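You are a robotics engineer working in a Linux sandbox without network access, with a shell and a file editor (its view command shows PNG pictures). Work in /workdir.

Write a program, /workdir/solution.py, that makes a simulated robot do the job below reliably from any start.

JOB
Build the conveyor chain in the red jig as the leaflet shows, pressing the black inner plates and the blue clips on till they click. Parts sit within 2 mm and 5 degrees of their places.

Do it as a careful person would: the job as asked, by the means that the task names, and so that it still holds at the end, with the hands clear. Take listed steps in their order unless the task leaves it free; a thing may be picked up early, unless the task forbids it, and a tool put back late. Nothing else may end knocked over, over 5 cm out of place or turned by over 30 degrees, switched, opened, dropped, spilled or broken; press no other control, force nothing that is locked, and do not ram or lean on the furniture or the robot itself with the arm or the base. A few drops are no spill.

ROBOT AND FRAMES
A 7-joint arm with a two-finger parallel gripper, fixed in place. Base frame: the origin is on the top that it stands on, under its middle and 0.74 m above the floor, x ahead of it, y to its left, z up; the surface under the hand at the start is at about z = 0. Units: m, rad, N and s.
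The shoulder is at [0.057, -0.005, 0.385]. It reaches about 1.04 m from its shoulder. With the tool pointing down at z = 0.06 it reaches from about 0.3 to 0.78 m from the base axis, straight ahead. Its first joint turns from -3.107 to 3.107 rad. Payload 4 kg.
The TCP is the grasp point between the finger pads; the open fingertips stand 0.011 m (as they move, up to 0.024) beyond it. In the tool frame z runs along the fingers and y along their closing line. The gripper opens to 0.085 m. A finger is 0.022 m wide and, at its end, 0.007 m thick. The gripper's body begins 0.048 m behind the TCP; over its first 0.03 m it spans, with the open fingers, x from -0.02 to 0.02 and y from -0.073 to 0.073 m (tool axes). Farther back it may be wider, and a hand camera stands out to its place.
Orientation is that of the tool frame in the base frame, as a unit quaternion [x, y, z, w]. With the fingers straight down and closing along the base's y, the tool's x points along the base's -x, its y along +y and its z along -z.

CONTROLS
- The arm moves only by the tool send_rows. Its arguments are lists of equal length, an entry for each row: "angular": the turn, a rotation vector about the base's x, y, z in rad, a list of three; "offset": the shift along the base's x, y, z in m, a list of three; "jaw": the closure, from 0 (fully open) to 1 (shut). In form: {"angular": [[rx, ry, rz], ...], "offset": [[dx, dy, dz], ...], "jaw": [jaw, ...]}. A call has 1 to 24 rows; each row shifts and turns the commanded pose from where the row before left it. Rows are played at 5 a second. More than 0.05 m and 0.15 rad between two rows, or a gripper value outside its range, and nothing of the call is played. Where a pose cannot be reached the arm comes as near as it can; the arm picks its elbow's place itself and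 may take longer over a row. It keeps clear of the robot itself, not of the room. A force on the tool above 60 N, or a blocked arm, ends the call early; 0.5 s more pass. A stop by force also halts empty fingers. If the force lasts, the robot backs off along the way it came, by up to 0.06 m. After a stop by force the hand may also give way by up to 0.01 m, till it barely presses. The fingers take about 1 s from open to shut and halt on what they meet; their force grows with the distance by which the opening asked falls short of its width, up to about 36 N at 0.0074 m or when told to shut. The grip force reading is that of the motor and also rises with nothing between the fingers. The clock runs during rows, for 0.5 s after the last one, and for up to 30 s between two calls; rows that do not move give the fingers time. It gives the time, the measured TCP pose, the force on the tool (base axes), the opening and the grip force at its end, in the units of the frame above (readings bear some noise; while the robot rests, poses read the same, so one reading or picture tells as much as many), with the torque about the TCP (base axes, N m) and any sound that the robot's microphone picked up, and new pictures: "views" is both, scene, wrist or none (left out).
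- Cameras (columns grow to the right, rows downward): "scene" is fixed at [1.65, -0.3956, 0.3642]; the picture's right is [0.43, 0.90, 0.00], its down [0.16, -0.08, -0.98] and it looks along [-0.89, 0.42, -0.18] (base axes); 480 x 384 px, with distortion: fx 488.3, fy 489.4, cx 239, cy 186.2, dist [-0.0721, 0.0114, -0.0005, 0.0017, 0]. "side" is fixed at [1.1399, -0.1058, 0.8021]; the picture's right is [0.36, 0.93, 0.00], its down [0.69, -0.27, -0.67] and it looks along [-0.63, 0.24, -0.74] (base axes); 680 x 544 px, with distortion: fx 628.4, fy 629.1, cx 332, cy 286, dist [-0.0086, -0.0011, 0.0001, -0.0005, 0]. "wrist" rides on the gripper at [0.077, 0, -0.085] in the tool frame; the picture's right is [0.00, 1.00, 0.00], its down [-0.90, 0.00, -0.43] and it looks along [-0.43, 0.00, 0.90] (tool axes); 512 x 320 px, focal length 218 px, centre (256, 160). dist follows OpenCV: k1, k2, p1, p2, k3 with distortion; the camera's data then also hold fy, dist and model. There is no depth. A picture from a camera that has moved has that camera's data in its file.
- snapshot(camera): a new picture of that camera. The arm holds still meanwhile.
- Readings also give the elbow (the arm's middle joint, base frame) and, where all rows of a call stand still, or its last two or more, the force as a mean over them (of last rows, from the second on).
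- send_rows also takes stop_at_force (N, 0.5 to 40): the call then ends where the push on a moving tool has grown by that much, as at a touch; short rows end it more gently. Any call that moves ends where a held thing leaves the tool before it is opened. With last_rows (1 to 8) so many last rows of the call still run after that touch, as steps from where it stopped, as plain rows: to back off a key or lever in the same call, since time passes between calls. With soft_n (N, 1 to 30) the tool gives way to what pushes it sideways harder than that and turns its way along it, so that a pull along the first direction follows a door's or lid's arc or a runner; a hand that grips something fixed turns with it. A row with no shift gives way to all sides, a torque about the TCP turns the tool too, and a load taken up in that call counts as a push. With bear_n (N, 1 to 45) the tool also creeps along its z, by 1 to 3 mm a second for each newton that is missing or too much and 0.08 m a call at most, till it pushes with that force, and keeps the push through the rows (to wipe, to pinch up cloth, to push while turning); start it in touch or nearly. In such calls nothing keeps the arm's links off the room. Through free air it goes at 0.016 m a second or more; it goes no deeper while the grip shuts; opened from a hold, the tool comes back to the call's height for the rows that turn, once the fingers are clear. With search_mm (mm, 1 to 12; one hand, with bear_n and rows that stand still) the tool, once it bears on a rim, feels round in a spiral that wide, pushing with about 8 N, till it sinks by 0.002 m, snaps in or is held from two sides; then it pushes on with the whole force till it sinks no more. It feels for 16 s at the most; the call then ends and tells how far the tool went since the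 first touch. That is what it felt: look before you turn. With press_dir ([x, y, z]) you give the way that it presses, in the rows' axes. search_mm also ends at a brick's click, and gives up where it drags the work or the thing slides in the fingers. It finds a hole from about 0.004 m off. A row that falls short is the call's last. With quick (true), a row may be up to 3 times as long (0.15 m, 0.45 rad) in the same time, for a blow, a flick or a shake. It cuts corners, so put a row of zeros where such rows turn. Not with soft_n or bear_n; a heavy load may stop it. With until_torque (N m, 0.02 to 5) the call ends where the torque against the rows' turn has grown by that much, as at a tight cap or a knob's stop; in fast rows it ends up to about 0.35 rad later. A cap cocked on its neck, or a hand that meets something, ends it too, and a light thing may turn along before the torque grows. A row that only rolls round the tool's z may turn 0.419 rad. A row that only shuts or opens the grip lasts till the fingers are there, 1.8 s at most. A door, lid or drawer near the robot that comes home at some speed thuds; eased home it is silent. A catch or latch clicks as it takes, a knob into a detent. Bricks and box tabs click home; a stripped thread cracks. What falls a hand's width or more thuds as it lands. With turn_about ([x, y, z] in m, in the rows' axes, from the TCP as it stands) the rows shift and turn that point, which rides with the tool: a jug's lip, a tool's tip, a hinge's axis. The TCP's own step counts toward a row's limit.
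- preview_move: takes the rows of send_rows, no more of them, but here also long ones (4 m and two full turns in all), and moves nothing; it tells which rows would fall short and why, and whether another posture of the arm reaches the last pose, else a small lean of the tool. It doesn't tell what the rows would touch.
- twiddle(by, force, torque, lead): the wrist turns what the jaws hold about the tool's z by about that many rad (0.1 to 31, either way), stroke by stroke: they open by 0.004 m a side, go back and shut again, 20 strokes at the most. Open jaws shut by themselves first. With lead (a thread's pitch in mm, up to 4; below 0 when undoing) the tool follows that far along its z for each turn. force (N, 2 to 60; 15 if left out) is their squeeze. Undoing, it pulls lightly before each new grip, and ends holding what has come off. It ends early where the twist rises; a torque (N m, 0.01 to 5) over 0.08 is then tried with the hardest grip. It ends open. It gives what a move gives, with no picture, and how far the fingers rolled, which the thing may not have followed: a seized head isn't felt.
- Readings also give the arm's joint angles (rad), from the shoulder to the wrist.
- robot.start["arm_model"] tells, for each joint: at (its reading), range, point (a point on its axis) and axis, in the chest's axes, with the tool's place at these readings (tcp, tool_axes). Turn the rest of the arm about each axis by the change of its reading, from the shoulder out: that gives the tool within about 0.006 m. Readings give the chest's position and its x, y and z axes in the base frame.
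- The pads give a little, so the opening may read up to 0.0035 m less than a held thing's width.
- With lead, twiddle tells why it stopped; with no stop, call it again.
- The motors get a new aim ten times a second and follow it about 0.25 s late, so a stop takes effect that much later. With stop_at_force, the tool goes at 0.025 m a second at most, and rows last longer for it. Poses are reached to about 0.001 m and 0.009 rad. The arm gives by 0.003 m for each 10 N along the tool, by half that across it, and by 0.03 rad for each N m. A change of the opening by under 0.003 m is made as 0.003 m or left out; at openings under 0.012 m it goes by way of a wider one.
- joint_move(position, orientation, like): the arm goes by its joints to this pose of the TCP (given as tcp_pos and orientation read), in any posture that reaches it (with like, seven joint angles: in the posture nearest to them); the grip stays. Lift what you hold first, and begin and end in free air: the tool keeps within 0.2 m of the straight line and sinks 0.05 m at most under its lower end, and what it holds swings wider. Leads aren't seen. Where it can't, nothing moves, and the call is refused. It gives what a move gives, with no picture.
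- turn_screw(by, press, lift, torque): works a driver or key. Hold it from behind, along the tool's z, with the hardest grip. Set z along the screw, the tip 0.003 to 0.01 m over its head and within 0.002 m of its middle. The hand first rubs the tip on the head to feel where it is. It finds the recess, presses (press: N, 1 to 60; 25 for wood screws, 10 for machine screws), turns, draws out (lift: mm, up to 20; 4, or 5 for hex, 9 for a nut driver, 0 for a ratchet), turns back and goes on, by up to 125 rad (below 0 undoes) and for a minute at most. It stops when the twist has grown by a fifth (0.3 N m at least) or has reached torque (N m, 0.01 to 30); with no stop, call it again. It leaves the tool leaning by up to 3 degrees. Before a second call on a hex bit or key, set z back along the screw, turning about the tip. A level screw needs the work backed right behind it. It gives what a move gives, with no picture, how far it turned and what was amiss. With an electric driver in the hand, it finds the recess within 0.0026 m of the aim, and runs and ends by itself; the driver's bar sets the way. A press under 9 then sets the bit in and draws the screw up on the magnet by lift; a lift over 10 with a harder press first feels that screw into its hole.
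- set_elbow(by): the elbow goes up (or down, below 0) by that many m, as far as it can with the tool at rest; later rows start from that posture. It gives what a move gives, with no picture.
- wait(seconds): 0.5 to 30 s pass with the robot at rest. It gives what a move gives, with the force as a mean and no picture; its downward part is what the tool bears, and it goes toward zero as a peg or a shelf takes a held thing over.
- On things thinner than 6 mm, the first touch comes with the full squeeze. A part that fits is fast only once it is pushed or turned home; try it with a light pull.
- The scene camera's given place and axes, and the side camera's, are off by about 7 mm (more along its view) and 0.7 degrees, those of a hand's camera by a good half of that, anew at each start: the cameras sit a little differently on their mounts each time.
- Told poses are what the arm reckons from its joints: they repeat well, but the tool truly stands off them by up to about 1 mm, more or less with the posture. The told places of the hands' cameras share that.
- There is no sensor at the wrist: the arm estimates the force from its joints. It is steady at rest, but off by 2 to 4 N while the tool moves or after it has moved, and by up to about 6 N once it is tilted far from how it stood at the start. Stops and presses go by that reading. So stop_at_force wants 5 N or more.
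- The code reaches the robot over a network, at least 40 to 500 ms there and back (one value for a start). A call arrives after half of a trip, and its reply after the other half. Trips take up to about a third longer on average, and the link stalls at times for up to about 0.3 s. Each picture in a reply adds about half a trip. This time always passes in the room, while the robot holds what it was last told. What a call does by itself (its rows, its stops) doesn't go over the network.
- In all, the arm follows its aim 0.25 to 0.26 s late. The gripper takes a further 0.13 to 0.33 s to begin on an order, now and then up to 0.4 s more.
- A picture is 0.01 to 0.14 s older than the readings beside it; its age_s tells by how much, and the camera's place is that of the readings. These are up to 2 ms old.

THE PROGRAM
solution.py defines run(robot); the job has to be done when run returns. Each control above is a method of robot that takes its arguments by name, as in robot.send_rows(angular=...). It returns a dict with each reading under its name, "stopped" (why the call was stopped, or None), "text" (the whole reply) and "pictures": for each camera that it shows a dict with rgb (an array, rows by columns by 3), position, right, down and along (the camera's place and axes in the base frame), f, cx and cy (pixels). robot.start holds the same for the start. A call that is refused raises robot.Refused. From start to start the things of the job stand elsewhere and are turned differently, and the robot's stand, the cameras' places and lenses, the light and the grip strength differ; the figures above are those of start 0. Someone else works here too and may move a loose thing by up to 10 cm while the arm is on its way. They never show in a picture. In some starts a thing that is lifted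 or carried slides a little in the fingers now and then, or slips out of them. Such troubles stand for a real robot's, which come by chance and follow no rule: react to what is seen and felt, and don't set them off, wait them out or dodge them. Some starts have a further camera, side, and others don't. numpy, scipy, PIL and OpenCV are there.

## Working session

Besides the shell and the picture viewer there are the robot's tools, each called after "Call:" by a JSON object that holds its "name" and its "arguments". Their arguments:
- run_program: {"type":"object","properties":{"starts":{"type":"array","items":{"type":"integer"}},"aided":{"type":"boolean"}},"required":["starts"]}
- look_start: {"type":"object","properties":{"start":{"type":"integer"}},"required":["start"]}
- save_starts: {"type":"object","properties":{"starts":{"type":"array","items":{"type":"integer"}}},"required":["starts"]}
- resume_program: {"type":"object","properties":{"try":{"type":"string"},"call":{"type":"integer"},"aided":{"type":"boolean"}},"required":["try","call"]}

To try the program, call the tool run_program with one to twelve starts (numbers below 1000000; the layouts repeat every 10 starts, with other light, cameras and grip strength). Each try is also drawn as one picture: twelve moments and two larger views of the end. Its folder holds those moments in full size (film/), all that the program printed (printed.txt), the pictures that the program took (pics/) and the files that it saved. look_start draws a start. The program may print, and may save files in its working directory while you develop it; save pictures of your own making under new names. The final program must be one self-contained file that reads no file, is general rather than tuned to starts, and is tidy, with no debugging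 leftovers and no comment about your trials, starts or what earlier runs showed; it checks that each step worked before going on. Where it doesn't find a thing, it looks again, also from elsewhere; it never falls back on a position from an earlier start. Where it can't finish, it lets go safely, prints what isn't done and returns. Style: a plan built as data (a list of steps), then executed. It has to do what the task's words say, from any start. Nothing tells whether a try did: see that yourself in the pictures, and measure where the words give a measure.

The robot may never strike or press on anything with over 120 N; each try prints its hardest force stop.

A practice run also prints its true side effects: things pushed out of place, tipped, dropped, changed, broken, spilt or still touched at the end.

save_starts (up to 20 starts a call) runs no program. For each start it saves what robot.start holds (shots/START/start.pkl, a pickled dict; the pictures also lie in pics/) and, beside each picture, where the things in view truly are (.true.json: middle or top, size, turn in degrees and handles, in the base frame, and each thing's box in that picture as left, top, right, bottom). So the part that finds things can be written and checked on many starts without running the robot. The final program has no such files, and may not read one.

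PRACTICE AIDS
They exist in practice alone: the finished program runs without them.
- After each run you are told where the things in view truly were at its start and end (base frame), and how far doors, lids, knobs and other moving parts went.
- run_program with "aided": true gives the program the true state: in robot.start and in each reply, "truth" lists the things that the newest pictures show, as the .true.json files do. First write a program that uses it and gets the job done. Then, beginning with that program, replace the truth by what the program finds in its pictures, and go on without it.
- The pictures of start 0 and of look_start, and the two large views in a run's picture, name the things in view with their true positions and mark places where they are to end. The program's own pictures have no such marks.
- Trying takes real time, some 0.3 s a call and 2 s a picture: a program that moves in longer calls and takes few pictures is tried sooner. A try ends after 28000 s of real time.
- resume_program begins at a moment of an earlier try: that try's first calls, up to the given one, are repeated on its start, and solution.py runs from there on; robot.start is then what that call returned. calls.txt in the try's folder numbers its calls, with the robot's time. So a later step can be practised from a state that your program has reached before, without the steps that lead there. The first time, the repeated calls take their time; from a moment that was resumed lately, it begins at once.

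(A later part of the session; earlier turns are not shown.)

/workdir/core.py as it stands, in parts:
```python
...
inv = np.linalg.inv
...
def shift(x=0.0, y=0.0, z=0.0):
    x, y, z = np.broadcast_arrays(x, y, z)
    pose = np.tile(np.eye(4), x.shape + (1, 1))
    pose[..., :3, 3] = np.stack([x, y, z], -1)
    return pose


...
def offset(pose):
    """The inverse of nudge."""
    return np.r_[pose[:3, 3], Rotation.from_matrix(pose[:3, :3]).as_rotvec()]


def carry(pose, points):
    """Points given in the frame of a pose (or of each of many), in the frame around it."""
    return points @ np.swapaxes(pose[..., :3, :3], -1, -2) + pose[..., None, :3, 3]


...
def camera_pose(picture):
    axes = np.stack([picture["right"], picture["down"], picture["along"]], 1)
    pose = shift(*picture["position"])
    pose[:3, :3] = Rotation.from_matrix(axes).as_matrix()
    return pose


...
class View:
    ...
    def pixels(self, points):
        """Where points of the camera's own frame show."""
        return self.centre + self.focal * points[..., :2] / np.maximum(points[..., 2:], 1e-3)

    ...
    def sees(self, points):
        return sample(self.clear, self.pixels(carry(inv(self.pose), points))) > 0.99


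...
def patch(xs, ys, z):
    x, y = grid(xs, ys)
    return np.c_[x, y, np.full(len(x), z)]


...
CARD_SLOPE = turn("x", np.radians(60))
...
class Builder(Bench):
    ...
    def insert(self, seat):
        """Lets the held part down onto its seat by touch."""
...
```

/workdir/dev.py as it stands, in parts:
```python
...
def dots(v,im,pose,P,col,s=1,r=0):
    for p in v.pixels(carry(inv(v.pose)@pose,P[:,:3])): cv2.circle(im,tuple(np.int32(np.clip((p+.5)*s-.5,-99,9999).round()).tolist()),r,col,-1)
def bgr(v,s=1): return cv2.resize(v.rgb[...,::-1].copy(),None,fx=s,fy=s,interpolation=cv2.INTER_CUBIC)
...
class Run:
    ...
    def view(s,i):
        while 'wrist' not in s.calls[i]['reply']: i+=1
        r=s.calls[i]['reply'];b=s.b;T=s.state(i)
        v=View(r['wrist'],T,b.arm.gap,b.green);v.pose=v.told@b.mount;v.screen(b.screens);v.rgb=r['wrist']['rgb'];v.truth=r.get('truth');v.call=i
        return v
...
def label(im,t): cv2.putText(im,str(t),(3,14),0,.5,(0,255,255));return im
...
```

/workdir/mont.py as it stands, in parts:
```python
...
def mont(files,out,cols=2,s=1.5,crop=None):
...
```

```bash
cd /workdir && cat src/f_builder.py
```

```text
# ---------------------------------------------------------------------------- the work

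Grasp = namedtuple("Grasp", "cost part grip hold direct")     # hold: the tool's pose in the part's frame
PITCHES = np.arange(-0.8, 0.95, 0.1)
TOUCH = 8.0


def holds_of(grip):
    """The poses of the tool in a part's frame that make a grip, by yaw and by pitch."""
    yaws = np.arange(0, 2 * np.pi, np.pi / 12) if grip.closing is None else grip.closing + np.array([0, np.pi])
    pad = 0.008
    centre = shift(grip.x, 0, grip.tips + pad * np.cos(PITCHES) + 0.011 * np.abs(np.sin(PITCHES)))
    return centre @ hand(yaws[:, None], PITCHES) @ shift(z=pad - fingertip(grip.width))


def hover(tool):
    """The pose from which the tool comes down along its own axis."""
    return tool @ shift(z=0.058 / np.minimum(tool[..., 2, 2], -0.5))


def opening_for(grip):
    return min(grip.width + 0.018, OPEN)


def is_seated(part, seated):
    miss = part.centre - seated.centre
    askew = part.kind is not ROLLER and abs(wrap(yaw_of(part.pose) - yaw_of(seated.pose), np.pi)) > 0.06
    return part.level and not askew and np.hypot(*miss[:2]) < 0.0025 and abs(miss[2]) < 0.003


class Builder(Bench):
    """The actions that make up the steps of the plan."""

    def __init__(self, robot):
        super().__init__(robot)
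        self.grip = None
        self.astray = None      # the place near which the part in work was lost
        self.misses = []        # poses of the tool that failed to get it

    def note(self, tag, **values):
        pass

    # ------------------------------------------------------------------------ taking a part

    def seats(self, kind, along):
        """The poses, all alike, that a part may have in its place in the jig."""
        yaws = np.arange(0, 2 * np.pi, np.pi / 12 if kind is ROLLER else np.pi)
        return self.jig @ flat(along, 0, yaws, kind.seat)

    def work_cost(self, tools, gap):
        """What it costs to work at these poses of the tool, over the jig."""
        body = hand_balls(gap)[1]
        room = clearance(tools, body, STAND + self.walls)
        free = (room > 0.012) & (clearance(tools, body, self.solids()) > 0.003)
        return postures(tools)[1] + np.where(free, 3 * ramp(room, 0.08, 0.012), np.inf)

    def grip_cost(self, part, grip):
        """The poses of the tool that make a grip on a part as it lies, and what each costs."""
        fingers, body = hand_balls(opening_for(grip))
        fingers = np.r_[fingers, hand_balls(grip.width)[0][::4]]
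        solids = [box for box in self.solids(but=part) if box.distance(part.centre) < 0.35]
        solids += [part.boxes[1 if grip.x > 0 else 2]] if grip.x else []      # a link's other post
        near = [box for box in solids if box.distance(part.centre) < 0.15]
        tools = part.pose @ holds_of(grip)
        for _ in range(2):
            tools = shift(z=np.maximum(-clearance(tools, fingers, near + [TABLE]), 0)) @ tools
        above = hover(tools)
        track = np.stack([tools, (2 * tools + above) / 3, (tools + 2 * above) / 3, above, shift(z=0.012) @ tools])
        beside = [box for box in near if box.top > part.balls[:, 2].min()] + STAND
        room = np.minimum(clearance(track, fingers, beside), clearance(track, body, solids + [TABLE]) - 0.006).min(0)
        bite = fingertip(grip.width) - place_of(inv(tools) @ part.pose @ shift(grip.x, 0, part.kind.high))[..., 2]
        cost = grip.cost + postures(tools)[1] + postures(above)[1] / 2 + 3 * np.arccos(-0.999 * tools[..., 2, 2]) ** 2
        cost += 5 * ramp(room, 0.012, 0.002) + 20 * ramp(room, 0.002, 0.0) + 8 * ramp(bite, 0.002, -0.003)
        cost += 0.1 * np.abs(heading(tools) - heading(self.arm.aim))
        for miss in self.misses:
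            cost += 10 * (np.abs(tools[..., :3, 1] @ miss[:3, 1]) * (tools[..., :3, 2] @ miss[:3, 2]) > 0.96)
        return tools, np.where((room > -0.0005) & (bite > -0.003) & (tools[..., 2, 2] < -0.55), cost, np.inf)

    def plan_grasp(self, part, along):
        """The best way to take a part: if possible so that it can go straight into the jig."""
        grasps = []
        for grip in part.kind.grips:
            tools, cost = self.grip_cost(part, grip)
            seating = self.work_cost(self.seats(part.kind, along)[:, None] @ holds_of(grip)[0], grip.width).min(0)
            direct = np.isfinite(seating) & (np.abs(PITCHES - 0.05) < 0.7) & (part.level and not grip.x)
            cost += np.where(direct, seating + 4 * ramp(PITCHES, -0.35, -0.65), 8.0 if part.kind in LOOSE_KINDS else 25.0)
            best = np.unravel_index(cost.argmin(), cost.shape)
            grasps.append(Grasp(cost[best], part, grip, inv(part.pose) @ tools[best], direct[best[1]]))
        return min(grasps, key=lambda grasp: grasp.cost)

    def look_again(self, part):
        """The part as it shows from above its place; None if it is not there."""
        view, kind = self.look(), part.kind
        self.parts.remove(part)
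        near = [new for new in self.take_stock(view, kind) if apart(new.pose, part.pose) < 0.02]
        new, score = appraise(view, kind, part.pose, (0.002, 0.002, 0.001, 0, 0, 0.06))
        if not near and score > 0.4:
            near.append(new)
            self.parts.append(new)
        for new in near:
            twist = yaw_of(new.pose) - yaw_of(part.pose)
            left = 0.0 if kind is ROLLER else wrap(twist, np.pi)
            if new.kind is kind and apart(new.pose, part.pose) < 0.006 and abs(left) < 0.2:
                new.pose = new.pose @ turn("z", left - twist)
                return new
        return None

    def approach(self, kind, along, fallen):
        """Brings the open fingers over a part (the fallen one, if there is one); gives the grasp."""
        seat, last_place = self.jig @ shift(along), None
        for _ in range(6):
            self.unwind()
            self.search(kind, last_place)
            grasp = min((self.plan_grasp(part, along) for part in self.stock(kind)),
                        key=lambda grasp: grasp.cost + 8 * apart(grasp.part.pose, seat) - 100 * (grasp.part is fallen))
            if not np.isfinite(grasp.cost):
                self.parts = [part for part in self.parts if part.kind is not kind]
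                raise Failure(f"no {kind.name} lies where the fingers can take it")
            self.arm.opening = opening_for(grasp.grip)
            self.go_to(hover(grasp.part.pose @ grasp.hold))
            if not grasp.part.level:
                return grasp
            part, last_place = self.look_again(grasp.part), grasp.part.centre
            if part is None and grasp.part is fallen:
                self.parts.append(fallen)
                return grasp
            others = [box for other in self.parts if other is not part for box in other.boxes] + STAND
            if part and clearance(part.pose @ grasp.hold, hand_balls(self.arm.gap)[0], others) > -0.001:
                return grasp._replace(part=part)
        raise Failure(f"the {kind.name} is not where it was seen")

    def pick(self, kind, along, fallen):
        """Takes a part and lifts it. Tells whether it is held so that it can go into the jig."""
        arm = self.arm
        _, part, self.grip, hold, direct = self.approach(kind, along, fallen)
        tool = part.pose @ hold
        self.parts.remove(part)
        self.astray = part.centre
        self.misses.append(tool)
        if abs(part.pose[2, 3] - RAIL_TOP) < 0.002 and self.on_board(part.centre):
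            self.fixtures.append(Box(*RAIL, part.pose))
        arm.move(tool @ shift(z=-0.045), rest=2)
        if arm.feel(tool, TOUCH) and arm.pose[2, 3] > tool[2, 3] + 0.003:
            raise Failure(f"the fingers met something over the {kind.name}")
        in_hand = inv(arm.pose) @ part.pose
        arm.set_fingers(0.0)
        if abs(arm.gap + 0.0002 - self.grip.width) > 0.0013:
            raise Failure(f"the fingers did not close on the {kind.name}")
        in_hand[1, 3] = inv(hold)[1, 3]
        self.held, self.astray, self.misses = Part(kind, in_hand), None, []
        self.lift(max(CARRY_HEIGHT + 0.002 - part.balls[:, 2].min(), 0.025))
        return direct

    def lift(self, height):
        """Rises a little, then on straight up or, near an obstacle, back along the tool's axis."""
        arm = self.arm
        clear = shift(z=0.012) @ arm.aim
        ends = np.array([shift(z=height) @ arm.aim, clear @ shift(z=(height - 0.012) / clear[2, 2])])
        room = clearance(ends, np.concatenate(hand_balls(arm.gap)), STAND + self.walls)
        end = ends[0 if room[0] > min(room[1], 0.012) else 1]
        arm.follow(np.concatenate([line(arm.aim, clear, 0.004), line(clear, end, 0.015)]))

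    def withdraw(self):
        """Rises until the fingers are above all that stands on the table."""
        self.lift(max(CARRY_HEIGHT + 0.025 - self.arm.aim[2, 3], 0.04))

    def slipped(self):
        return abs(self.arm.gap - self.grip.width) > 0.004

    def check_grip(self):
        if self.slipped():
            raise Failure(f"the {self.held.kind.name} has slipped out of the fingers")

    # ------------------------------------------------------------------------ setting a part down

    def let_go(self):
        self.arm.set_fingers(self.arm.gap + 0.009)
        self.held = None
        self.withdraw()

    def put_aside(self):
        """Stands the held part on a free spot beside the jig, where it is easy to take again."""
        arm, held = self.arm, self.held
        along, across, yaw = grid(np.arange(-0.2, 0.21, 0.04), (-0.14, -0.11, -0.085, 0.085, 0.11, 0.14),
                                  np.arange(0, 2 * np.pi, np.pi / 4))
        places = self.jig @ flat(along, across, yaw)
        tools = places @ inv(held.pose)
        room = np.minimum(clearance(tools, np.concatenate(hand_balls(arm.gap + 0.009)), self.solids()),
                          clearance(places, np.array([(x, 0, 0.01, 0.015) for x in (-0.04, 0, 0.04)]), self.solids()))
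        regrasp = postures(places @ hand(LENGTHWISE * np.array([[1], [-1]]), 0.0))[1].min(0)
        cost = postures(tools)[1] + regrasp + 4 * ramp(room, 0.04, 0.01) + 3 * apart(tools, arm.aim)
        index = self.go(shift(z=CARRY_HEIGHT) @ tools, np.where(room > 0.008, cost, np.inf))
        self.check_grip()
        arm.feel(shift(z=-0.008) @ tools[index], TOUCH)
        self.check_grip()
        self.let_go()
        self.parts.append(Part(held.kind, places[index]))

    def sight_held(self, view):
        """Measures the part in the fingers, where it may also have slid or swung."""
        held, spread = self.held, (0.0015, 0.0015, 0.0006, 0.015, 0.015, 0.02)
        view.screen([], margin=0.002)
        view.colours["white"] = view.colours["grey"]        # as it looks in the hand's shadow
        drop, along, swing = grid(np.arange(0, 0.013, 0.003), (0, -0.005, 0.005), (0, -0.12, 0.12))
        poses = shift(z=-drop) @ view.tool @ shift(along) @ turn("y", swing) @ held.pose
        parts, scores = zip(*[appraise(view, held.kind, pose, spread) for pose in poses])
        chance = np.where(drop, 0.8, 1) * np.where(along, 0.75, 1) * np.where(swing, 0.85, 1)
        best = np.argmax(scores * chance)
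        self.note("inhand", view=view, prior=view.tool @ held.pose, pose=parts[best].pose, kind=held.kind.name, best=best, score=scores[best], first=scores[0])
        if scores[best] < 0.3:
            raise Failure(f"the {held.kind.name} cannot be made out in the fingers")
        held.pose = inv(view.tool) @ parts[best].pose
        return parts[best]

    def take_aim(self, along):
        """Holds the part beside its place and measures it and the jig in one picture. Gives its seat."""
        held = self.held
        seats = self.seats(held.kind, along)
        x, y = grid((-0.04, 0.0, 0.04), (-0.065, 0.065))
        aside = carry(turn("z", yaw_of(self.jig)), np.c_[x, y, np.full(len(x), CARRY_HEIGHT - held.kind.seat)])
        tools = seats @ inv(held.pose)
        poses = shift(*aside.T) @ tools[:, None]
        eyes, centres = carry(poses, LENS[None])[..., 0, :], place_of(poses @ held.pose)
        behind = eyes + (centres - eyes) * eyes[..., 2:] / (eyes - centres)[..., 2:]
        clutter = np.min([box.distance(behind) for box in self.solids()], axis=0)
        far_side = y * place_of(inv(self.jig) @ self.arm.aim)[1] < 0
        cost = self.work_cost(tools, self.arm.gap) + 0.3 * np.abs(heading(tools) - heading(self.arm.aim))
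        cost = (cost[:, None] + self.work_cost(poses, self.arm.gap) + 2 * ramp(clutter, 0.04, 0.0)
                + 20 * tools[:, :3, 0] @ aside.T + 3 * far_side)
        index = self.go(poses.reshape(-1, 4, 4), cost.ravel()) // len(aside)
        view = self.look()
        self.check_grip()
        part = self.sight_held(view)
        view.screen(self.screens + [part.box, self.jig_box(half_width=0.0125)])
        jig, _ = fit_edges([view], JIG_EDGES, self.jig, (0.0005, 0.0005, 0.0005, 0, 0, 0.002), (1.5, 1, 1))
        return jig @ inv(self.jig) @ seats[index]

    def insert(self, seat):
        """Lets the held part down onto its seat by touch."""
        arm, kind = self.arm, self.held.kind
        tool = seat @ inv(self.held.pose)

        def height():
            self.check_grip()
            return arm.pose[2, 3] - tool[2, 3]

        over = shift(z=CARRY_HEIGHT - kind.seat) @ tool
        arm.follow(np.concatenate([line(arm.aim, over, 0.02), line(over, shift(z=0.058 - kind.seat) @ tool)]), rest=2)
        for force in (TOUCH, 1.5 * TOUCH):
            if height() > 0.0015:
                arm.feel(shift(z=-0.004) @ tool, force)
                self.note("touch" if force == TOUCH else "touch2", miss=offset(inv(seat) @ arm.pose @ self.held.pose))
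        if height() > kind.play:
            arm.feel_round(TOUCH, 0.003)
            self.note("search", miss=offset(inv(seat) @ arm.pose @ self.held.pose), text=arm.reply["text"].split("\n")[-1][:200])
        if height() > kind.play + 0.0005:
            raise Failure(f"the {kind.name} does not go down onto its seat")

    def in_place(self, view, seated):
        """Whether a picture shows a part on its seat."""
        part, score = appraise(view, seated.kind, seated.pose, (0.001, 0.001, 0.001, 0, 0, 0.02))
        self.note("placed", view=view, d=offset(inv(seated.pose) @ part.pose), score=score, ok=score > 0.38 and is_seated(part, seated))
        return score > 0.38 and is_seated(part, seated)

    # ------------------------------------------------------------------------ the steps

    def fit(self, kind, along):
        """Puts a part in its place in the jig. One that went astray is looked for first."""
        seated, fallen = Part(kind, self.seats(kind, along)[0]), None
        if self.astray is not None:
            fallen, self.astray = self.track_down(kind, self.astray, [seated.pose]), None
            if fallen and is_seated(fallen, seated):
                self.placed.append(seated)
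                return
            self.parts += filter(None, [fallen])
        self.arm.snaps = 0
        for _ in range(4):
            if self.held is None and not self.pick(kind, along, fallen):
                self.put_aside()
        if self.held is None:
            raise Failure(f"the {kind.name} cannot be held so that it fits the jig")
        self.insert(self.take_aim(along))
        self.astray = seated.centre
        self.let_go()
        if not self.in_place(self.look(), seated):
            raise Failure(f"the {kind.name} is not seen in its place")
        self.astray = None
        self.placed.append(seated)

    def press(self, kind, along):
        """Presses on the middle of a plate with the shut fingers, ever harder, until it snaps home."""
        arm = self.arm
        self.unwind()
        yaws = np.arange(0, 2 * np.pi, np.pi / 4)
        tools = self.jig @ shift(along, 0, kind.seat + kind.high + fingertip(0.0)) @ hand(yaws, 0.0)
        cost = self.work_cost(tools, 0.0) + np.linalg.norm(tools[:, :3, 0] - arm.aim[:3, 0], axis=1)
        tool = tools[self.go(shift(z=CARRY_HEIGHT - kind.seat) @ tools, cost)]
        arm.set_fingers(0.0)
        arm.feel(shift(z=-0.005) @ tool, TOUCH)
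        self.note("press touch", miss=offset(inv(tool) @ arm.pose))
        for _ in range(10):
            snapped = arm.snaps > 0
            arm.send(np.array([shift(z=-0.0035) @ arm.aim] * 2))
            if arm.reply.get("heard"): self.note("press", force=arm.reply["ft_force"], miss=offset(inv(tool) @ arm.pose)[:3], heard=arm.reply.get("heard"))
            if snapped or arm.reply["stopped"] or arm.reply["ft_force"][2] > 49 or arm.pose[2, 3] < tool[2, 3] - 0.005:
                break
        self.withdraw()
        if not arm.snaps:
            raise Failure(f"the {kind.name} did not snap")

    def recover(self, keep_hold):
        """Gets the hand back into free air after a failure, and notes where a part was lost."""
        arm = self.arm
        if self.held is not None and self.slipped():
            self.astray, self.held = place_of(arm.pose @ self.held.pose) * (1, 1, 0), None
        if self.held is None and arm.gap > 0.003 and arm.opening < arm.gap:
            arm.set_fingers(arm.gap + 0.009)
        if arm.aim[2, 3] < CARRY_HEIGHT + 0.015:
            with suppress(Failure):
                self.withdraw()
        if self.jig is not None:
            self.unwind()
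        if self.held is not None and not keep_hold:
            self.put_aside()
            self.astray = self.parts.pop().centre
        if self.held is None:
            arm.opening = OPEN


# ---------------------------------------------------------------------------- the plan

Step = namedtuple("Step", "text action arguments")


def steps(kind, places, *actions):
    return [Step(f"{action.__name__} the {kind.name} at {place:+d} mm", action, (kind, place / 1000))
            for place in places for action in actions]


PLAN = [
    Step("survey the bench", Builder.survey, ()),
    *steps(PIN_LINK, (-50, 50), Builder.fit),
    *steps(BUSH_LINK, (-100, 0, 100), Builder.fit),
    *steps(ROLLER, (-125, -75, -25, 25, 75, 125), Builder.fit),
    *steps(INNER_PLATE, (-100, 0, 100), Builder.fit, Builder.press),
    *steps(OUTER_PLATE, (-50, 50), Builder.fit),
    *steps(CLIP, (-50, 50), Builder.fit, Builder.press),
]
ATTEMPTS = 8


def carry_out(builder, step):
    """Does a step, if need be in several attempts. Tells whether it is done."""
    for attempt in range(1, ATTEMPTS + 1):
        try:
            step.action(builder, *step.arguments)
            return True
        except Failure as failure:
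            print(f"{step.text}, attempt {attempt}: {failure}")
            with suppress(Failure):
                builder.recover(keep_hold=attempt % 2 == 1)
    return False


def run(robot):
    builder = Builder(robot)
    for number, step in enumerate(PLAN):
        if not carry_out(builder, step):
            print("Not done: " + "; ".join(step.text for step in PLAN[number:]))
            with suppress(Failure):
                builder.recover(keep_hold=False)
            break
    with suppress(Failure):
        builder.go_to(raised(builder.arm.aim, 0.2))
```

```bash
cd /workdir && cat tail_drop.py tail_dev.py devlog.py dev.py tmp/fall.py tmp/fall2.py tmp/tr.sh tmp/sub.py tmp/v.py
```

```text
# ---- dev tail
__import__('sys').path.insert(0,'/workdir')
import devlog
run=devlog.instrument(globals(),drops=0.2,slides=0.15)


# ---- dev tail
__import__('sys').path.insert(0,'/workdir')
import devlog
run=devlog.instrument(globals())
"dev only: wraps the robot and logs every call"
import pickle,time,numpy as np,cv2
class Logged:
    def __init__(s,robot):
        s._r=robot;s.start=robot.start;s.Refused=robot.Refused;s.arm=None;s.t0=time.time();s.log=[];s._add('start',{},robot.start)
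    def _add(s,name,kw,r):
        d={k:v for k,v in r.items() if k!='pictures'}
        if r.get('pictures') and 'wrist' in r['pictures']:
            p=dict(r['pictures']['wrist']);p['png']=cv2.imencode('.png',p.pop('rgb'))[1];d['wrist']=p
        s.log.append(dict(name=name,kw=kw,reply=d,aim=None if s.arm is None else s.arm.aim.copy(),clock=time.time()-s.t0))
    def __getattr__(s,name):
        f=getattr(s._r,name)
        def g(*a,**kw):
            r=f(*a,**kw);s._add(name,kw,r);return r
        return g
    def note(s,**kw): s.log.append(dict(name='note',**kw))
    def save(s):
        pickle.dump(s.log,open('log.pkl','wb'));print('real time %.0f s, calls %d'%(time.time()-s.t0,len(s.log)))
def read(path):
    log=pickle.load(open(path+'/log.pkl','rb'))
    for e in log:
        p=e.get('reply',{}).get('wrist')
        if p: p['rgb']=cv2.imdecode(p['png'],1)
    return log
def instrument(G,drops=0,slides=0):
    "wraps run(): logs calls and notes to log.pkl, and a text trace to trace.txt"
    import traceback
    plain=G['run'];B=G['Builder'];init=B.__init__
    def fmt(v):
        if isinstance(v,np.ndarray) and v.ndim==1 and len(v) in(3,6): return str((v*1000).round(1).tolist())
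        if isinstance(v,np.ndarray) and v.ndim==2: return '.'
        if isinstance(v,(float,np.floating)): return '%.2f'%v
        if isinstance(v,tuple): return '('+','.join(fmt(x) for x in v)+')'
        return str(v)
    def run(robot):
        robot=Logged(robot);T=open('trace.txt','w')
        def say(s,txt): T.write('%3d %5.0f %s\n'%(sum('reply' in e for e in robot.log)-1,s.arm.reply['t'],txt));T.flush()
        def ini(s,r): init(s,r);robot.arm=s.arm;robot.b=s
        def note(s,tag,**kw):
            v=kw.pop('view',None);kw.pop('views',None);so=kw.pop('solids',None)
            if 'prior' in kw: kw['d']=G['offset'](np.linalg.inv(kw['prior'])@kw['pose'])
            robot.note(tag=tag,jig=s.jig,mount=s.mount,solids=so and [(w.half,w.into) for w in so],**kw)
            if tag=='fallen':
                robot.log[-1]['placed']=[p.centre for p in s.placed];robot.log[-1]['known']=[(p.kind.name,p.pose) for p in s.parts];kw.pop('likely')
                if kw['pose'] is not None: kw['at']=(np.linalg.inv(s.jig)@kw['pose'])[:3,3];kw['tilt']=np.degrees(np.arccos(min(1,kw['pose'][2,2])))
                kw['place']=(np.linalg.inv(s.jig)@np.r_[kw['place'],1])[:3]
            say(s,'   '+tag+' '+' '.join(k+'='+fmt(x) for k,x in kw.items() if k not in('prior','pose')))
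        B.__init__=ini;B.note=note
        def wrap(name,after=None):
            f=getattr(B,name)
            def g(s,*a,**kw):
                try: r=f(s,*a,**kw)
                except G['Failure'] as e: say(s,' !! %s: %s'%(name,e));raise
                if after: say(s,' '+after(s,r))
                return r
            setattr(B,name,g)
        q=lambda s:'q=%s ideal=%s'%(np.round(s.arm.reply['joint angles'],1).tolist(),G['postures'](s.arm.aim)[0].round(1).tolist())
        def st(s,r):
            robot.note(tag='survey',jig=s.jig,mount=s.mount,board=s.board,walls=[(w.half,w.into) for w in s.walls],parts=[(p.kind.name,p.pose) for p in s.parts])
            return 'survey '+' '.join(k.name[:4]+str(sum(p.kind is k for p in s.parts)) for k in G['LOOSE_KINDS']+G['BOARD_KINDS'])
        wrap('survey',st);G['PLAN'][0]=G['PLAN'][0]._replace(action=B.survey)
        wrap('approach',lambda s,g:'grasp at %s cost %.1f grip %d pitch %.1f direct %d %s'%(g.part.pose[:3,3].round(3).tolist(),g.cost,g.part.kind.grips.index(g.grip),np.arcsin(g.hold[2,0]),g.direct,q(s)))
        wrap('put_aside',lambda s,r:'put aside');wrap('recover')
        co=G['carry_out']
        def carry_out(b,step,**kw):
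            robot.step=step;say(b,step.text);return co(b,step,**kw)
        G['carry_out']=carry_out
        if drops:
            A=G['Arm'];fo=A.follow;rng=np.random.default_rng(int(time.time()*1000)%2**31)
            def follow(a,poses,*ar,**kw):
                b=robot.b
                if b.held is not None and not b.slipped() and len(poses)>2 and rng.random()<drops*min(1,len(poses)/10):
                    n=rng.integers(2,min(len(poses),20)+1)
                    if (poses[n-1]@b.held.pose)[2,3]>.04:
                        rows=a.rows(poses[:n]);j=float(G['ramp'](a.gap+.012,G['OPEN'],0))
                        for k in (-1,-2): rows['jaw'][k]=j
                        a.reply=robot.send_rows(**rows);a.aim=poses[n-1];a.set_fingers(a.gap+.006);a.set_fingers(0)
                        raise G['Failure']('DROP injected')
                return fo(a,poses,*ar,**kw)
            A.follow=follow
        if slides:
            ta=B.take_aim;rs=np.random.default_rng(int(time.time()*1000)%2**31)
            def take_aim(s,along):
                if rs.random()<slides and not getattr(s.held,'slid',0):
                    d,a,w=rs.uniform(0,.008),rs.normal()*.002,rs.normal()*.06;T=s.arm.pose
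                    s.held.pose=np.linalg.inv(T)@G['shift'](z=d)@T@G['shift'](a)@G['turn']('y',w)@s.held.pose;s.held.slid=1;say(s,' !! SLIDE injected %.1f %.1f %.2f'%(d*1e3,a*1e3,w))
                return ta(s,along)
            B.take_aim=take_aim
        import builtins
        def pr(*a): say(robot.b,' ## '+' '.join(map(str,a)));builtins.print(' '.join(map(str,a))[:160])
        G['print']=pr
        try: plain(robot)
        except Exception: traceback.print_exc(file=T);traceback.print_exc(limit=-2)
        finally: T.close();robot.save()
    return run
import sys,time,glob;sys.path.insert(0,'/workdir')
from core import *
from devlog import read
from mont import mont
np.set_printoptions(precision=3,suppress=True,linewidth=200)
def views_of(d):
    log=read(d);V=[];g=None;last=None
    for e in log:
        if 'reply' not in e: continue
        r=e['reply']
        if 'tcp_pos' in r: last=r
        if 'wrist' in r and e['name']!='start':
            T=shift(*last['tcp_pos']);T[:3,:3]=Rotation.from_quat(last['orientation']).as_matrix()
            v=View(r['wrist'],T,last['finger_gap'],g);v.screen(STAND);v.rgb=r['wrist']['rgb'];v.truth=r.get('truth');v.aim=e['aim'];V.append(v)
            if g is None: g=v.green
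    return V
def dots(v,im,pose,P,col,s=1,r=0):
    for p in v.pixels(carry(inv(v.pose)@pose,P[:,:3])): cv2.circle(im,tuple(np.int32(np.clip((p+.5)*s-.5,-99,9999).round()).tolist()),r,col,-1)
def bgr(v,s=1): return cv2.resize(v.rgb[...,::-1].copy(),None,fx=s,fy=s,interpolation=cv2.INTER_CUBIC)
NAME={'pin link':PIN_LINK,'bush link':BUSH_LINK,'nylon roller':ROLLER,'inner plate':INNER_PLATE,'outer plate':OUTER_PLATE,'push-on clip':CLIP}
class Run:
    "a logged run: .calls (with replies), .notes, .b (Builder as after the survey), .view(call)"
    def __init__(s,d):
        log=read(d);s.calls=[];s.notes=[];s.d=d
        for e in log:
            if 'reply' in e: s.calls.append(e)
            else: e['call']=len(s.calls)-1;s.notes.append(e)
        class R: start=s.calls[0]['reply']
        b=s.b=Builder(R);sv=[n for n in s.notes if n['tag']=='survey']
        s.pics=[i for i,e in enumerate(s.calls) if 'wrist' in e['reply'] and i]
        b.green=None;b.green=s.view(s.pics[0]).green
        if sv:
            n=sv[0];b.jig,b.mount,b.board=n['jig'],n['mount'],n['board'];b.walls=[]
            for h,i in n['walls']: w=Box((0,1),(0,1),(0,1));w.half,w.into=h,i;b.walls.append(w)
            b.screens=STAND+b.walls[:1];b.parts=[Part(KIND[k],p) for k,p in n['parts']]
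    def state(s,i):
        while 'tcp_pos' not in s.calls[i]['reply']: i-=1
        s.b.arm.reply=s.calls[i]['reply'];s.b.arm.aim=s.b.arm.pose;return s.b.arm.pose
    def view(s,i):
        while 'wrist' not in s.calls[i]['reply']: i+=1
        r=s.calls[i]['reply'];b=s.b;T=s.state(i)
        v=View(r['wrist'],T,b.arm.gap,b.green);v.pose=v.told@b.mount;v.screen(b.screens);v.rgb=r['wrist']['rgb'];v.truth=r.get('truth');v.call=i
        return v
KIND={k.name:k for k in LOOSE_KINDS+BOARD_KINDS}
def true_pose(t):
    k=NAME[t['name']];return flat(*t['centre'][:2],np.radians(t['yaw']),t['centre'][2]-k.high/2)
def label(im,t): cv2.putText(im,str(t),(3,14),0,.5,(0,255,255));return im
def fk(q):
    q=np.asarray(q,float).T
    return shift(*SHOULDER)@turn('z',q[0])@turn('y',q[1])@shift(z=UPPER_ARM)@turn('z',-q[2])@turn('y',q[3])@shift(z=FOREARM)@turn('z',-q[4])@turn('y',q[5])@turn('z',-q[6])@shift(z=WRIST_TO_TCP)@turn('z',np.pi)
def boxes_of(L):
    out=[]
    for h,i in L:
        w=Box((0,1),(0,1),(0,1));w.half,w.into=h,i;out.append(w)
    return out
def load_fall(path='tmp/fall.pkl'):
    import pickle
    D=pickle.load(open(path,'rb'))
    for e in D:
        for v in e['views']: v.colours={k:np.float32(c) for k,c in v.colours.items()}
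    return D
"usage: fall.py GLOB : collects the look_round picture sets with truth into tmp/fall.pkl"
import sys;sys.path.insert(0,'/workdir')
from dev import *
import pickle
D=[]
for d in sorted(sum([glob.glob(a) for a in sys.argv[1:]],[])):
    R=Run(d);placed=[]
    for n in R.notes:
        if n['tag']=='fallen':
            I=[p for p in R.pics if p<=n['call']+1][-4:];V=[R.view(i) for i in I]
            truth={}
            kn=[Part(KIND[k],p) for k,p in n['known']] if 'known' in n else [p for p in R.b.parts if p.kind in BOARD_KINDS or p.kind is ROLLER]
            for v in V: v.screen(R.b.screens+[b for p in kn for b in p.boxes])
            for v in V:
                for t in v.truth or []: truth[t['name'],tuple(np.round(t['centre'],2))]=t
                v.colours={k:np.float16(c) for k,c in v.colours.items()};v.truth=None
            D.append(dict(run=d[5:],calls=I,kind=n['kind'],views=V,place=n['place'],pose=n['pose'],score=n['score'],solids=n['solids'],jig=n['jig'],truth=list(truth.values()),placed=n.get('placed',[]),known=n.get('known'),likely=n.get('likely',())))
pickle.dump(D,open('tmp/fall.pkl','wb'));print(len(D))
import sys;sys.path.insert(0,'/workdir')
from dev import *
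import core
D=load_fall();sel=[int(a) for a in sys.argv[1:]] or range(len(D));ims=[]
for i in sel:
    e=D[i];K=KIND[e['kind']];V=e['views'];t0=time.time()
    F=[f for f in find_fallen(V,K,shift(*e['place'][:2]),(.13,.13),boxes_of(e['solids']),e['likely']) if not any(np.linalg.norm(f[1].centre-c)<.0035 for c in e['placed'])];s,P=F[0] if F else (0,None)
    if P is None: print(i,e['run'],K.name,'NONE');continue
    T=[t for t in e['truth'] if NAME[t['name']] is K];t=min(T,key=lambda t:np.linalg.norm(t['centre']-P.centre)) if T else dict(centre=np.ones(3),tilt=-1)
    C=[(sc,np.linalg.norm(p.centre-P.centre),abs(p.pose[:3,2]@P.pose[:3,2])) for sc,p in F]
    o=[c for c in C if c[1]>.006 or c[2]<.95][:1]
    print(i,e['run'],e['calls'][-1],K.name,'err %.0f tilt %.0f/%d z %.0f score %.2f'%(1000*np.linalg.norm(t['centre']-P.centre),np.degrees(np.arccos(min(1,P.pose[2,2]))),t['tilt'],1000*P.centre[2],s),'next %.2f d %.3f'%o[0][:2] if o else '','%.0fs'%(time.time()-t0))
    if len(sel)<=4:
        for v in V:
            im=bgr(v,2);dots(v,im,P.pose,K.edges,(255,0,255),2);c=np.int32(2*v.pixels(carry(inv(v.pose),np.array([(P.centre+e['place']*(1,1,0))/2])))[0]);x,y=np.clip(c-190,0,(1024-380,640-380));ims.append(label(im[y:y+380,x:x+380].copy(),i))
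if ims: mont(ims,'tmp/a.png',4,1)
#!/bin/sh
# short trace: only failures, fallen and non-direct grasps
for d in "$@"; do echo "== $d $(tail -1 $d/trace.txt | cut -c1-60)"; grep -E '##|!!|fallen|direct 0|Error|File|ok=False' $d/trace.txt | sed 's/ q=.*//; s/kind=//; s/fit the //; s/attempt //' | cut -c1-${W:-150}; done
def sub(path,a,b,n=1):
    path='/workdir/src/'+path+'.py' if '/' not in path else path
    s=open(path).read();assert s.count(a)>=1,(path,a);open(path,'w').write(s.replace(a,b,n))
import sys;sys.path.insert(0,'/workdir')
from dev import *
ims=[]
for a in sys.argv[1:]:
    d,c=a.split(':');R=Run('runs/'+d);c=int(c);v=R.view(c);n=[n for n in R.notes if n['call']==c and n['tag']=='inhand'][0];k=KIND[n['kind']]
    s=4;im=bgr(v,s);dots(v,im,n['pose'],k.edges,(0,255,0),s,1)
    T=[t for t in v.truth if NAME.get(t['name']) is k and np.linalg.norm(t['centre']-Part(k,n['pose']).centre)<.03]
    if T: dots(v,im,true_pose(T[0]),k.edges,(0,0,255),s,1)
    p=(v.pixels(carry(inv(v.pose),Part(k,n['pose']).centre[None]))[0]*s).astype(int);x,y=max(p[0]-250,0),max(p[1]-200,0)
    ims.append(label(im[y:y+400,x:x+500].copy(),a))
    print(a,[(m['tag'],(m['miss']*1000).round(1)) for m in R.notes if c<m['call']<c+7 and m['tag'] in('touch','touch2','search')],'age',R.calls[c]['reply']['wrist'].get('age_s'))
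while len(ims)%2: ims.append(ims[0]*0)
cv2.imwrite('tmp/a.png',np.vstack([np.hstack(ims[i:i+2]) for i in range(0,len(ims),2)]))
```

```bash
cd /workdir && ls runs | tail -20; for d in runs/014_*; do echo == $d; grep -nE '##|fallen' $d/trace.txt | sed 's/ q=.*//; s/kind=//; s/fit the //; s/attempt //' | cut -c1-140 | tail -n 60 | head -n 22; done; cat mont.py
```

```text
010_start6
010_start7
010_start8
010_start9
011_start5
011_start8
012_start10
012_start11
012_start12
012_start13
012_start14
012_start15
012_start16
012_start17
012_start18
012_start19
014_start0
014_start23
014_start24
014_start28
== runs/014_start0
97:363   878    fallen roller place=[356.5, -332.6, 14.7] score=0.13 at=[294.7, -373.7, 13.0] tilt=83.51
98:372   900    fallen roller place=[349.5, -321.4, 27.9] score=0.25 at=[244.8, -367.0, 9.8] tilt=89.49
99:381   924    fallen roller place=[-80.0, -0.0, 0.0] score=0.30 at=[-126.5, 15.4, 40.6] tilt=51.02
100:390   947    fallen roller place=[80.0, 0.0, 0.0] score=0.31 at=[30.8, 9.0, 40.8] tilt=68.40
102:390   947  ## roller at +125 mm, 1: no roller is to be seen
103:429  1035    fallen roller place=[358.0, -334.1, 12.6] score=0.20 at=[244.7, -373.0, 18.0] tilt=87.67
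104:435  1054    fallen roller place=[333.7, -318.4, 31.1] score=0.00
105:453  1091    fallen roller place=[351.5, -323.4, 25.4] score=0.11 at=[398.0, -365.7, 26.1] tilt=70.92
106:465  1120    fallen roller place=[-80.0, -0.0, 0.0] score=0.25 at=[-101.8, 15.3, 25.8] tilt=88.46
107:474  1143    fallen roller place=[80.0, 0.0, 0.0] score=0.38 at=[-50.9, 12.3, 29.1] tilt=30.38
108:487  1169    fallen roller place=[-54.7, 11.1, 36.0] score=0.26 at=[-98.5, 12.4, 37.8] tilt=76.62
110:487  1169  ## roller at +125 mm, 2: no roller is to be seen
111:526  1256    fallen roller place=[341.3, -328.5, 19.1] score=0.25 at=[468.9, -363.4, 13.2] tilt=20.08
112:540  1288    fallen roller place=[358.1, -333.0, 13.6] score=0.19 at=[494.3, -364.3, 25.6] tilt=41.11
113:548  1310    fallen roller place=[356.5, -327.1, 22.3] score=0.08 at=[419.8, -376.4, 48.1] tilt=60.48
114:556  1332    fallen roller place=[-80.0, -0.0, 0.0] score=0.25 at=[-105.5, 9.4, 28.3] tilt=60.51
115:568  1358    fallen roller place=[80.0, 0.0, 0.0] score=0.40 at=[-52.8, 17.2, 29.7] tilt=33.51
116:576  1382    fallen roller place=[-56.8, 15.1, 36.3] score=0.35 at=[71.4, 12.0, 41.9] tilt=76.05
118:576  1382  ## roller at +125 mm, 3: no roller is to be seen
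119:613  1466    fallen roller place=[356.8, -333.9, 12.6] score=0.16 at=[295.6, -382.4, 14.4] tilt=67.90
120:618  1482    fallen roller place=[358.4, -326.9, 21.9] score=0.06 at=[403.1, -391.9, 54.6] tilt=60.76
121:627  1504    fallen roller place=[359.5, -336.6, 12.1] score=0.31 at=[480.9, -398.7, 54.2] tilt=27.21
== runs/014_start23
80:400   905    fallen roller place=[337.3, -331.6, 19.5] score=0.13 at=[391.0, -423.4, 64.8] tilt=63.49
81:408   928    fallen roller place=[-80.0, -0.0, 0.0] score=0.40 at=[-67.0, -106.6, 6.5] tilt=48.97
82:420   956    fallen roller place=[-71.4, -110.6, 11.7] score=0.55 at=[-72.1, -102.5, 12.5] tilt=88.77
91:443  1020  ## roller at +75 mm, 3: the roller does not go down onto its seat
98:494  1126    fallen roller place=[329.7, -334.8, 11.9] score=0.11 at=[395.6, -430.6, 50.1] tilt=52.98
99:504  1151    fallen roller place=[330.0, -331.1, 16.2] score=0.44 at=[431.8, -456.9, 54.8] tilt=84.13
100:513  1175    fallen roller place=[439.4, -454.6, 55.6] score=0.27 at=[534.6, -555.9, 40.9] tilt=47.52
101:521  1196    fallen roller place=[360.9, -337.3, 11.2] score=0.16 at=[414.9, -451.7, 30.6] tilt=79.09
102:532  1223    fallen roller place=[-80.0, -0.0, 0.0] score=0.39 at=[-94.7, 7.8, 34.6] tilt=56.10
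103:546  1253    fallen roller place=[80.0, -0.0, 0.0] score=0.28 at=[126.1, -3.0, 38.2] tilt=29.00
105:546  1253  ## roller at +125 mm, 1: no roller is to be seen
106:590  1349    fallen roller place=[355.3, -332.8, 16.8] score=0.11 at=[405.8, -423.0, 61.3] tilt=64.41
107:597  1367    fallen roller place=[358.5, -337.0, 12.0] score=0.19 at=[401.0, -471.1, 26.8] tilt=46.64
108:605  1386    fallen roller place=[341.5, -320.6, 32.1] score=0.21 at=[468.3, -407.1, 4.3] tilt=51.83
109:616  1414    fallen roller place=[-80.0, -0.0, 0.0] score=0.41 at=[-103.3, 11.5, 29.5] tilt=58.97
110:630  1443    fallen roller place=[80.0, -0.0, 0.0] score=0.33 at=[-4.7, 3.6, 30.0] tilt=44.19
111:639  1467    fallen roller place=[-9.7, 1.1, 35.7] score=0.36 at=[-107.0, 12.9, 33.9] tilt=60.86
113:639  1467  ## roller at +125 mm, 2: no roller is to be seen
114:682  1562    fallen roller place=[354.0, -338.1, 10.7] score=0.26 at=[416.1, -454.5, 53.2] tilt=74.19
115:689  1580    fallen roller place=[355.6, -336.9, 13.6] score=0.14 at=[374.5, -462.4, 57.6] tilt=62.13
116:697  1599    fallen roller place=[359.9, -337.9, 13.9] score=0.12 at=[410.0, -451.9, 53.5] tilt=77.40
117:708  1626    fallen roller place=[-80.0, -0.0, 0.0] score=0.46 at=[-99.5, 24.5, 23.2] tilt=71.91
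== runs/014_start24
87:430  1166    fallen roller place=[351.1, -324.0, 23.7] score=0.17 at=[439.6, -385.2, 37.2] tilt=42.76
88:439  1195    fallen roller place=[-80.0, 0.0, 0.0] score=0.36 at=[-125.3, 15.5, 41.7] tilt=47.12
89:448  1222    fallen roller place=[80.0, 0.0, 0.0] score=0.33 at=[28.0, 9.1, 41.4] tilt=66.44
91:448  1222  ## roller at +125 mm, 1: no roller is to be seen
92:479  1315    fallen roller place=[347.9, -330.4, 16.0] score=0.16 at=[317.3, -381.2, 55.8] tilt=63.64
93:488  1343    fallen roller place=[338.6, -312.4, 37.1] score=0.30 at=[372.3, -463.4, 39.6] tilt=43.69
94:494  1361    fallen roller place=[372.5, -468.9, 45.4] score=0.22 at=[436.3, -434.7, 15.6] tilt=87.86
95:502  1384    fallen roller place=[326.3, -308.3, 41.8] score=0.27 at=[305.2, -455.6, 46.3] tilt=41.37
96:513  1416    fallen roller place=[-80.0, 0.0, 0.0] score=0.28 at=[-103.9, 9.1, 30.2] tilt=58.43
97:522  1442    fallen roller place=[80.0, 0.0, 0.0] score=0.41 at=[-56.9, 15.5, 28.9] tilt=31.88
98:530  1466    fallen roller place=[-60.0, 12.7, 35.7] score=0.30 at=[90.0, 17.3, 23.9] tilt=50.81
100:530  1466  ## roller at +125 mm, 2: no roller is to be seen
101:562  1560    fallen roller place=[362.3, -333.9, 12.4] score=0.08 at=[298.3, -433.8, 44.2] tilt=74.31
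102:569  1583    fallen roller place=[352.9, -333.3, 13.1] score=0.31 at=[308.0, -451.2, 42.3] tilt=43.70
103:578  1609    fallen roller place=[308.1, -456.7, 48.1] score=0.10 at=[352.6, -482.4, 63.9] tilt=57.54
104:587  1637    fallen roller place=[348.7, -325.1, 22.6] score=0.32 at=[374.1, -486.4, 14.1] tilt=41.24
105:589  1643    fallen roller place=[374.0, -491.7, 20.1] score=0.00
106:598  1670    fallen roller place=[-80.0, 0.0, 0.0] score=0.29 at=[-113.4, 4.7, 40.8] tilt=14.55
107:607  1697    fallen roller place=[80.0, 0.0, 0.0] score=0.47 at=[-100.6, 2.1, 28.2] tilt=26.11
108:615  1721    fallen roller place=[-104.1, 1.5, 35.4] score=0.31 at=[-12.7, 3.2, 43.9] tilt=82.58
110:615  1721  ## roller at +125 mm, 3: no roller is to be seen
111:650  1821    fallen roller place=[359.9, -334.0, 12.6] score=0.10 at=[300.0, -448.8, 35.5] tilt=67.30
== runs/014_start28
5: 53   103  ## pin link at -50 mm, 1: DROP injected
6: 61   123    fallen pin link place=[143.7, -43.5, 0.0] score=0.76 at=[189.3, -24.0, 13.4] tilt=103.16
16: 77   179  ## pin link at +50 mm, 1: no pin link lies where the fingers can take it
17:125   276    fallen pin link place=[209.3, -24.9, 9.1] score=0.73 at=[189.4, -24.3, 13.4] tilt=103.03
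19:125   276  ## pin link at +50 mm, 2: no pin link lies where the fingers can take it
20:171   369    fallen pin link place=[209.3, -24.8, 9.3] score=0.73 at=[189.4, -24.2, 13.3] tilt=103.14
22:171   369  ## pin link at +50 mm, 3: no pin link lies where the fingers can take it
23:217   463    fallen pin link place=[209.5, -24.8, 9.7] score=0.71 at=[189.4, -24.3, 13.3] tilt=103.17
25:217   463  ## pin link at +50 mm, 4: no pin link lies where the fingers can take it
26:263   557    fallen pin link place=[209.4, -25.1, 9.3] score=0.71 at=[189.4, -24.2, 13.4] tilt=102.82
28:263   557  ## pin link at +50 mm, 5: no pin link lies where the fingers can take it
29:309   651    fallen pin link place=[209.4, -24.8, 9.5] score=0.72 at=[189.5, -24.2, 13.5] tilt=103.14
31:309   651  ## pin link at +50 mm, 6: no pin link lies where the fingers can take it
32:357   748    fallen pin link place=[209.5, -24.8, 9.4] score=0.72 at=[189.4, -24.2, 13.3] tilt=103.05
34:357   748  ## pin link at +50 mm, 7: no pin link lies where the fingers can take it
35:403   842    fallen pin link place=[209.4, -25.2, 9.3] score=0.73 at=[189.5, -24.2, 13.5] tilt=103.26
37:403   842  ## pin link at +50 mm, 8: no pin link lies where the fingers can take it
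38:403   842  ## Not done: pin link at +50 mm; fit the bush link at -100 mm; fit the bush link at +0 mm; fit the bush link at +100 mm; fit t
import sys,cv2,numpy as np
def mont(files,out,cols=2,s=1.5,crop=None):
    ims=[]
    for f in files:
        i=cv2.imread(f) if isinstance(f,str) else f
        if crop: i=i[crop[1]:crop[3],crop[0]:crop[2]]
        i=cv2.resize(i,None,fx=s,fy=s,interpolation=cv2.INTER_CUBIC)
        if isinstance(f,str): cv2.putText(i,f.split('/')[-1],(3,14),0,0.5,(0,255,255),1)
        ims.append(i)
    while len(ims)%cols: ims.append(ims[0]*0)
    cv2.imwrite(out,np.vstack([np.hstack(ims[i:i+cols]) for i in range(0,len(ims),cols)]))
```

```bash
cd /workdir && cat > tmp/foot.py <<'E'
import sys;sys.path.insert(0,'/workdir')
from dev import *
ims=[]
for d,P in (('014_start0',(.519,.418,.008)),('014_start23',(.366,.455,.0115)),('014_start24',(.667,.018,.008))):
    R=Run('runs/'+d);b=R.b;P=np.array(P)
    L=b.walls[0];card=inv(L.into)@shift(0,-(.31-.005)/2,-(.005-.2)/2)@inv(CARD_SLOPE)
    print(d,'card in jig',offset(inv(b.jig)@card),'roller in card',carry(inv(card),P[None]))
    c=[]
    for i in R.pics[-45:]:
        r=R.calls[i]['reply'];w=r['wrist'];T=camera_pose(w)@b.mount;p=carry(inv(T),P[None])[0]
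        if p[2]>0 and abs(p[0]/p[2])<.9 and abs(p[1]/p[2])<.5: c.append((np.linalg.norm(p),i))
    for dist,i in sorted(c)[:2]:
        v=R.view(i);im=bgr(v,4);p=(v.pixels(carry(inv(v.pose),P[None]))[0]*4).astype(int)
        T=[t for t in v.truth if 'roller' in t['name'] and np.linalg.norm(np.array(t['centre'])-P)<.03];print(i,dist,T and (T[0]['centre'],T[0].get('tilt')),'sees',v.sees(P[None]))
        dots(v,im,card,patch(np.linspace(-.2,.2,81),(0,),0),(255,0,255),4,1)
        x,y=np.clip(p-200,0,(2048-400,1280-400));ims.append(label(im[y:y+400,x:x+400].copy(),'%s:%d'%(d,i)))
mont(ims,'tmp/a.png',3,1)
E
OMP_NUM_THREADS=1 python3 tmp/foot.py
```

```text
014_start0 card in jig [ 0.097  0.25   0.     0.    -0.    -0.01 ] roller in card [[-0.077 -0.017  0.008]]
943 0.33289631212987175 ([0.519, 0.418, 0.008], 180) sees [ True]
958 0.34930282052138256 ([0.519, 0.418, 0.008], 180) sees [ True]
014_start23 card in jig [ 0.046  0.241  0.    -0.    -0.     0.05 ] roller in card [[-0.08  -0.017  0.011]]
1175 0.3372868024359129 ([0.366, 0.455, 0.011], 90) sees [False]
1092 0.3779888003273143 ([0.366, 0.455, 0.011], 90) sees [False]
014_start24 card in jig [-0.003  0.26  -0.    -0.     0.     0.03 ] roller in card [[ 0.013 -0.011  0.008]]
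955 0.35901298580532787 ([0.667, 0.018, 0.008], 0) sees [False]
1002 0.3774407708469469 ([0.667, 0.018, 0.008], 0) sees [False]
```

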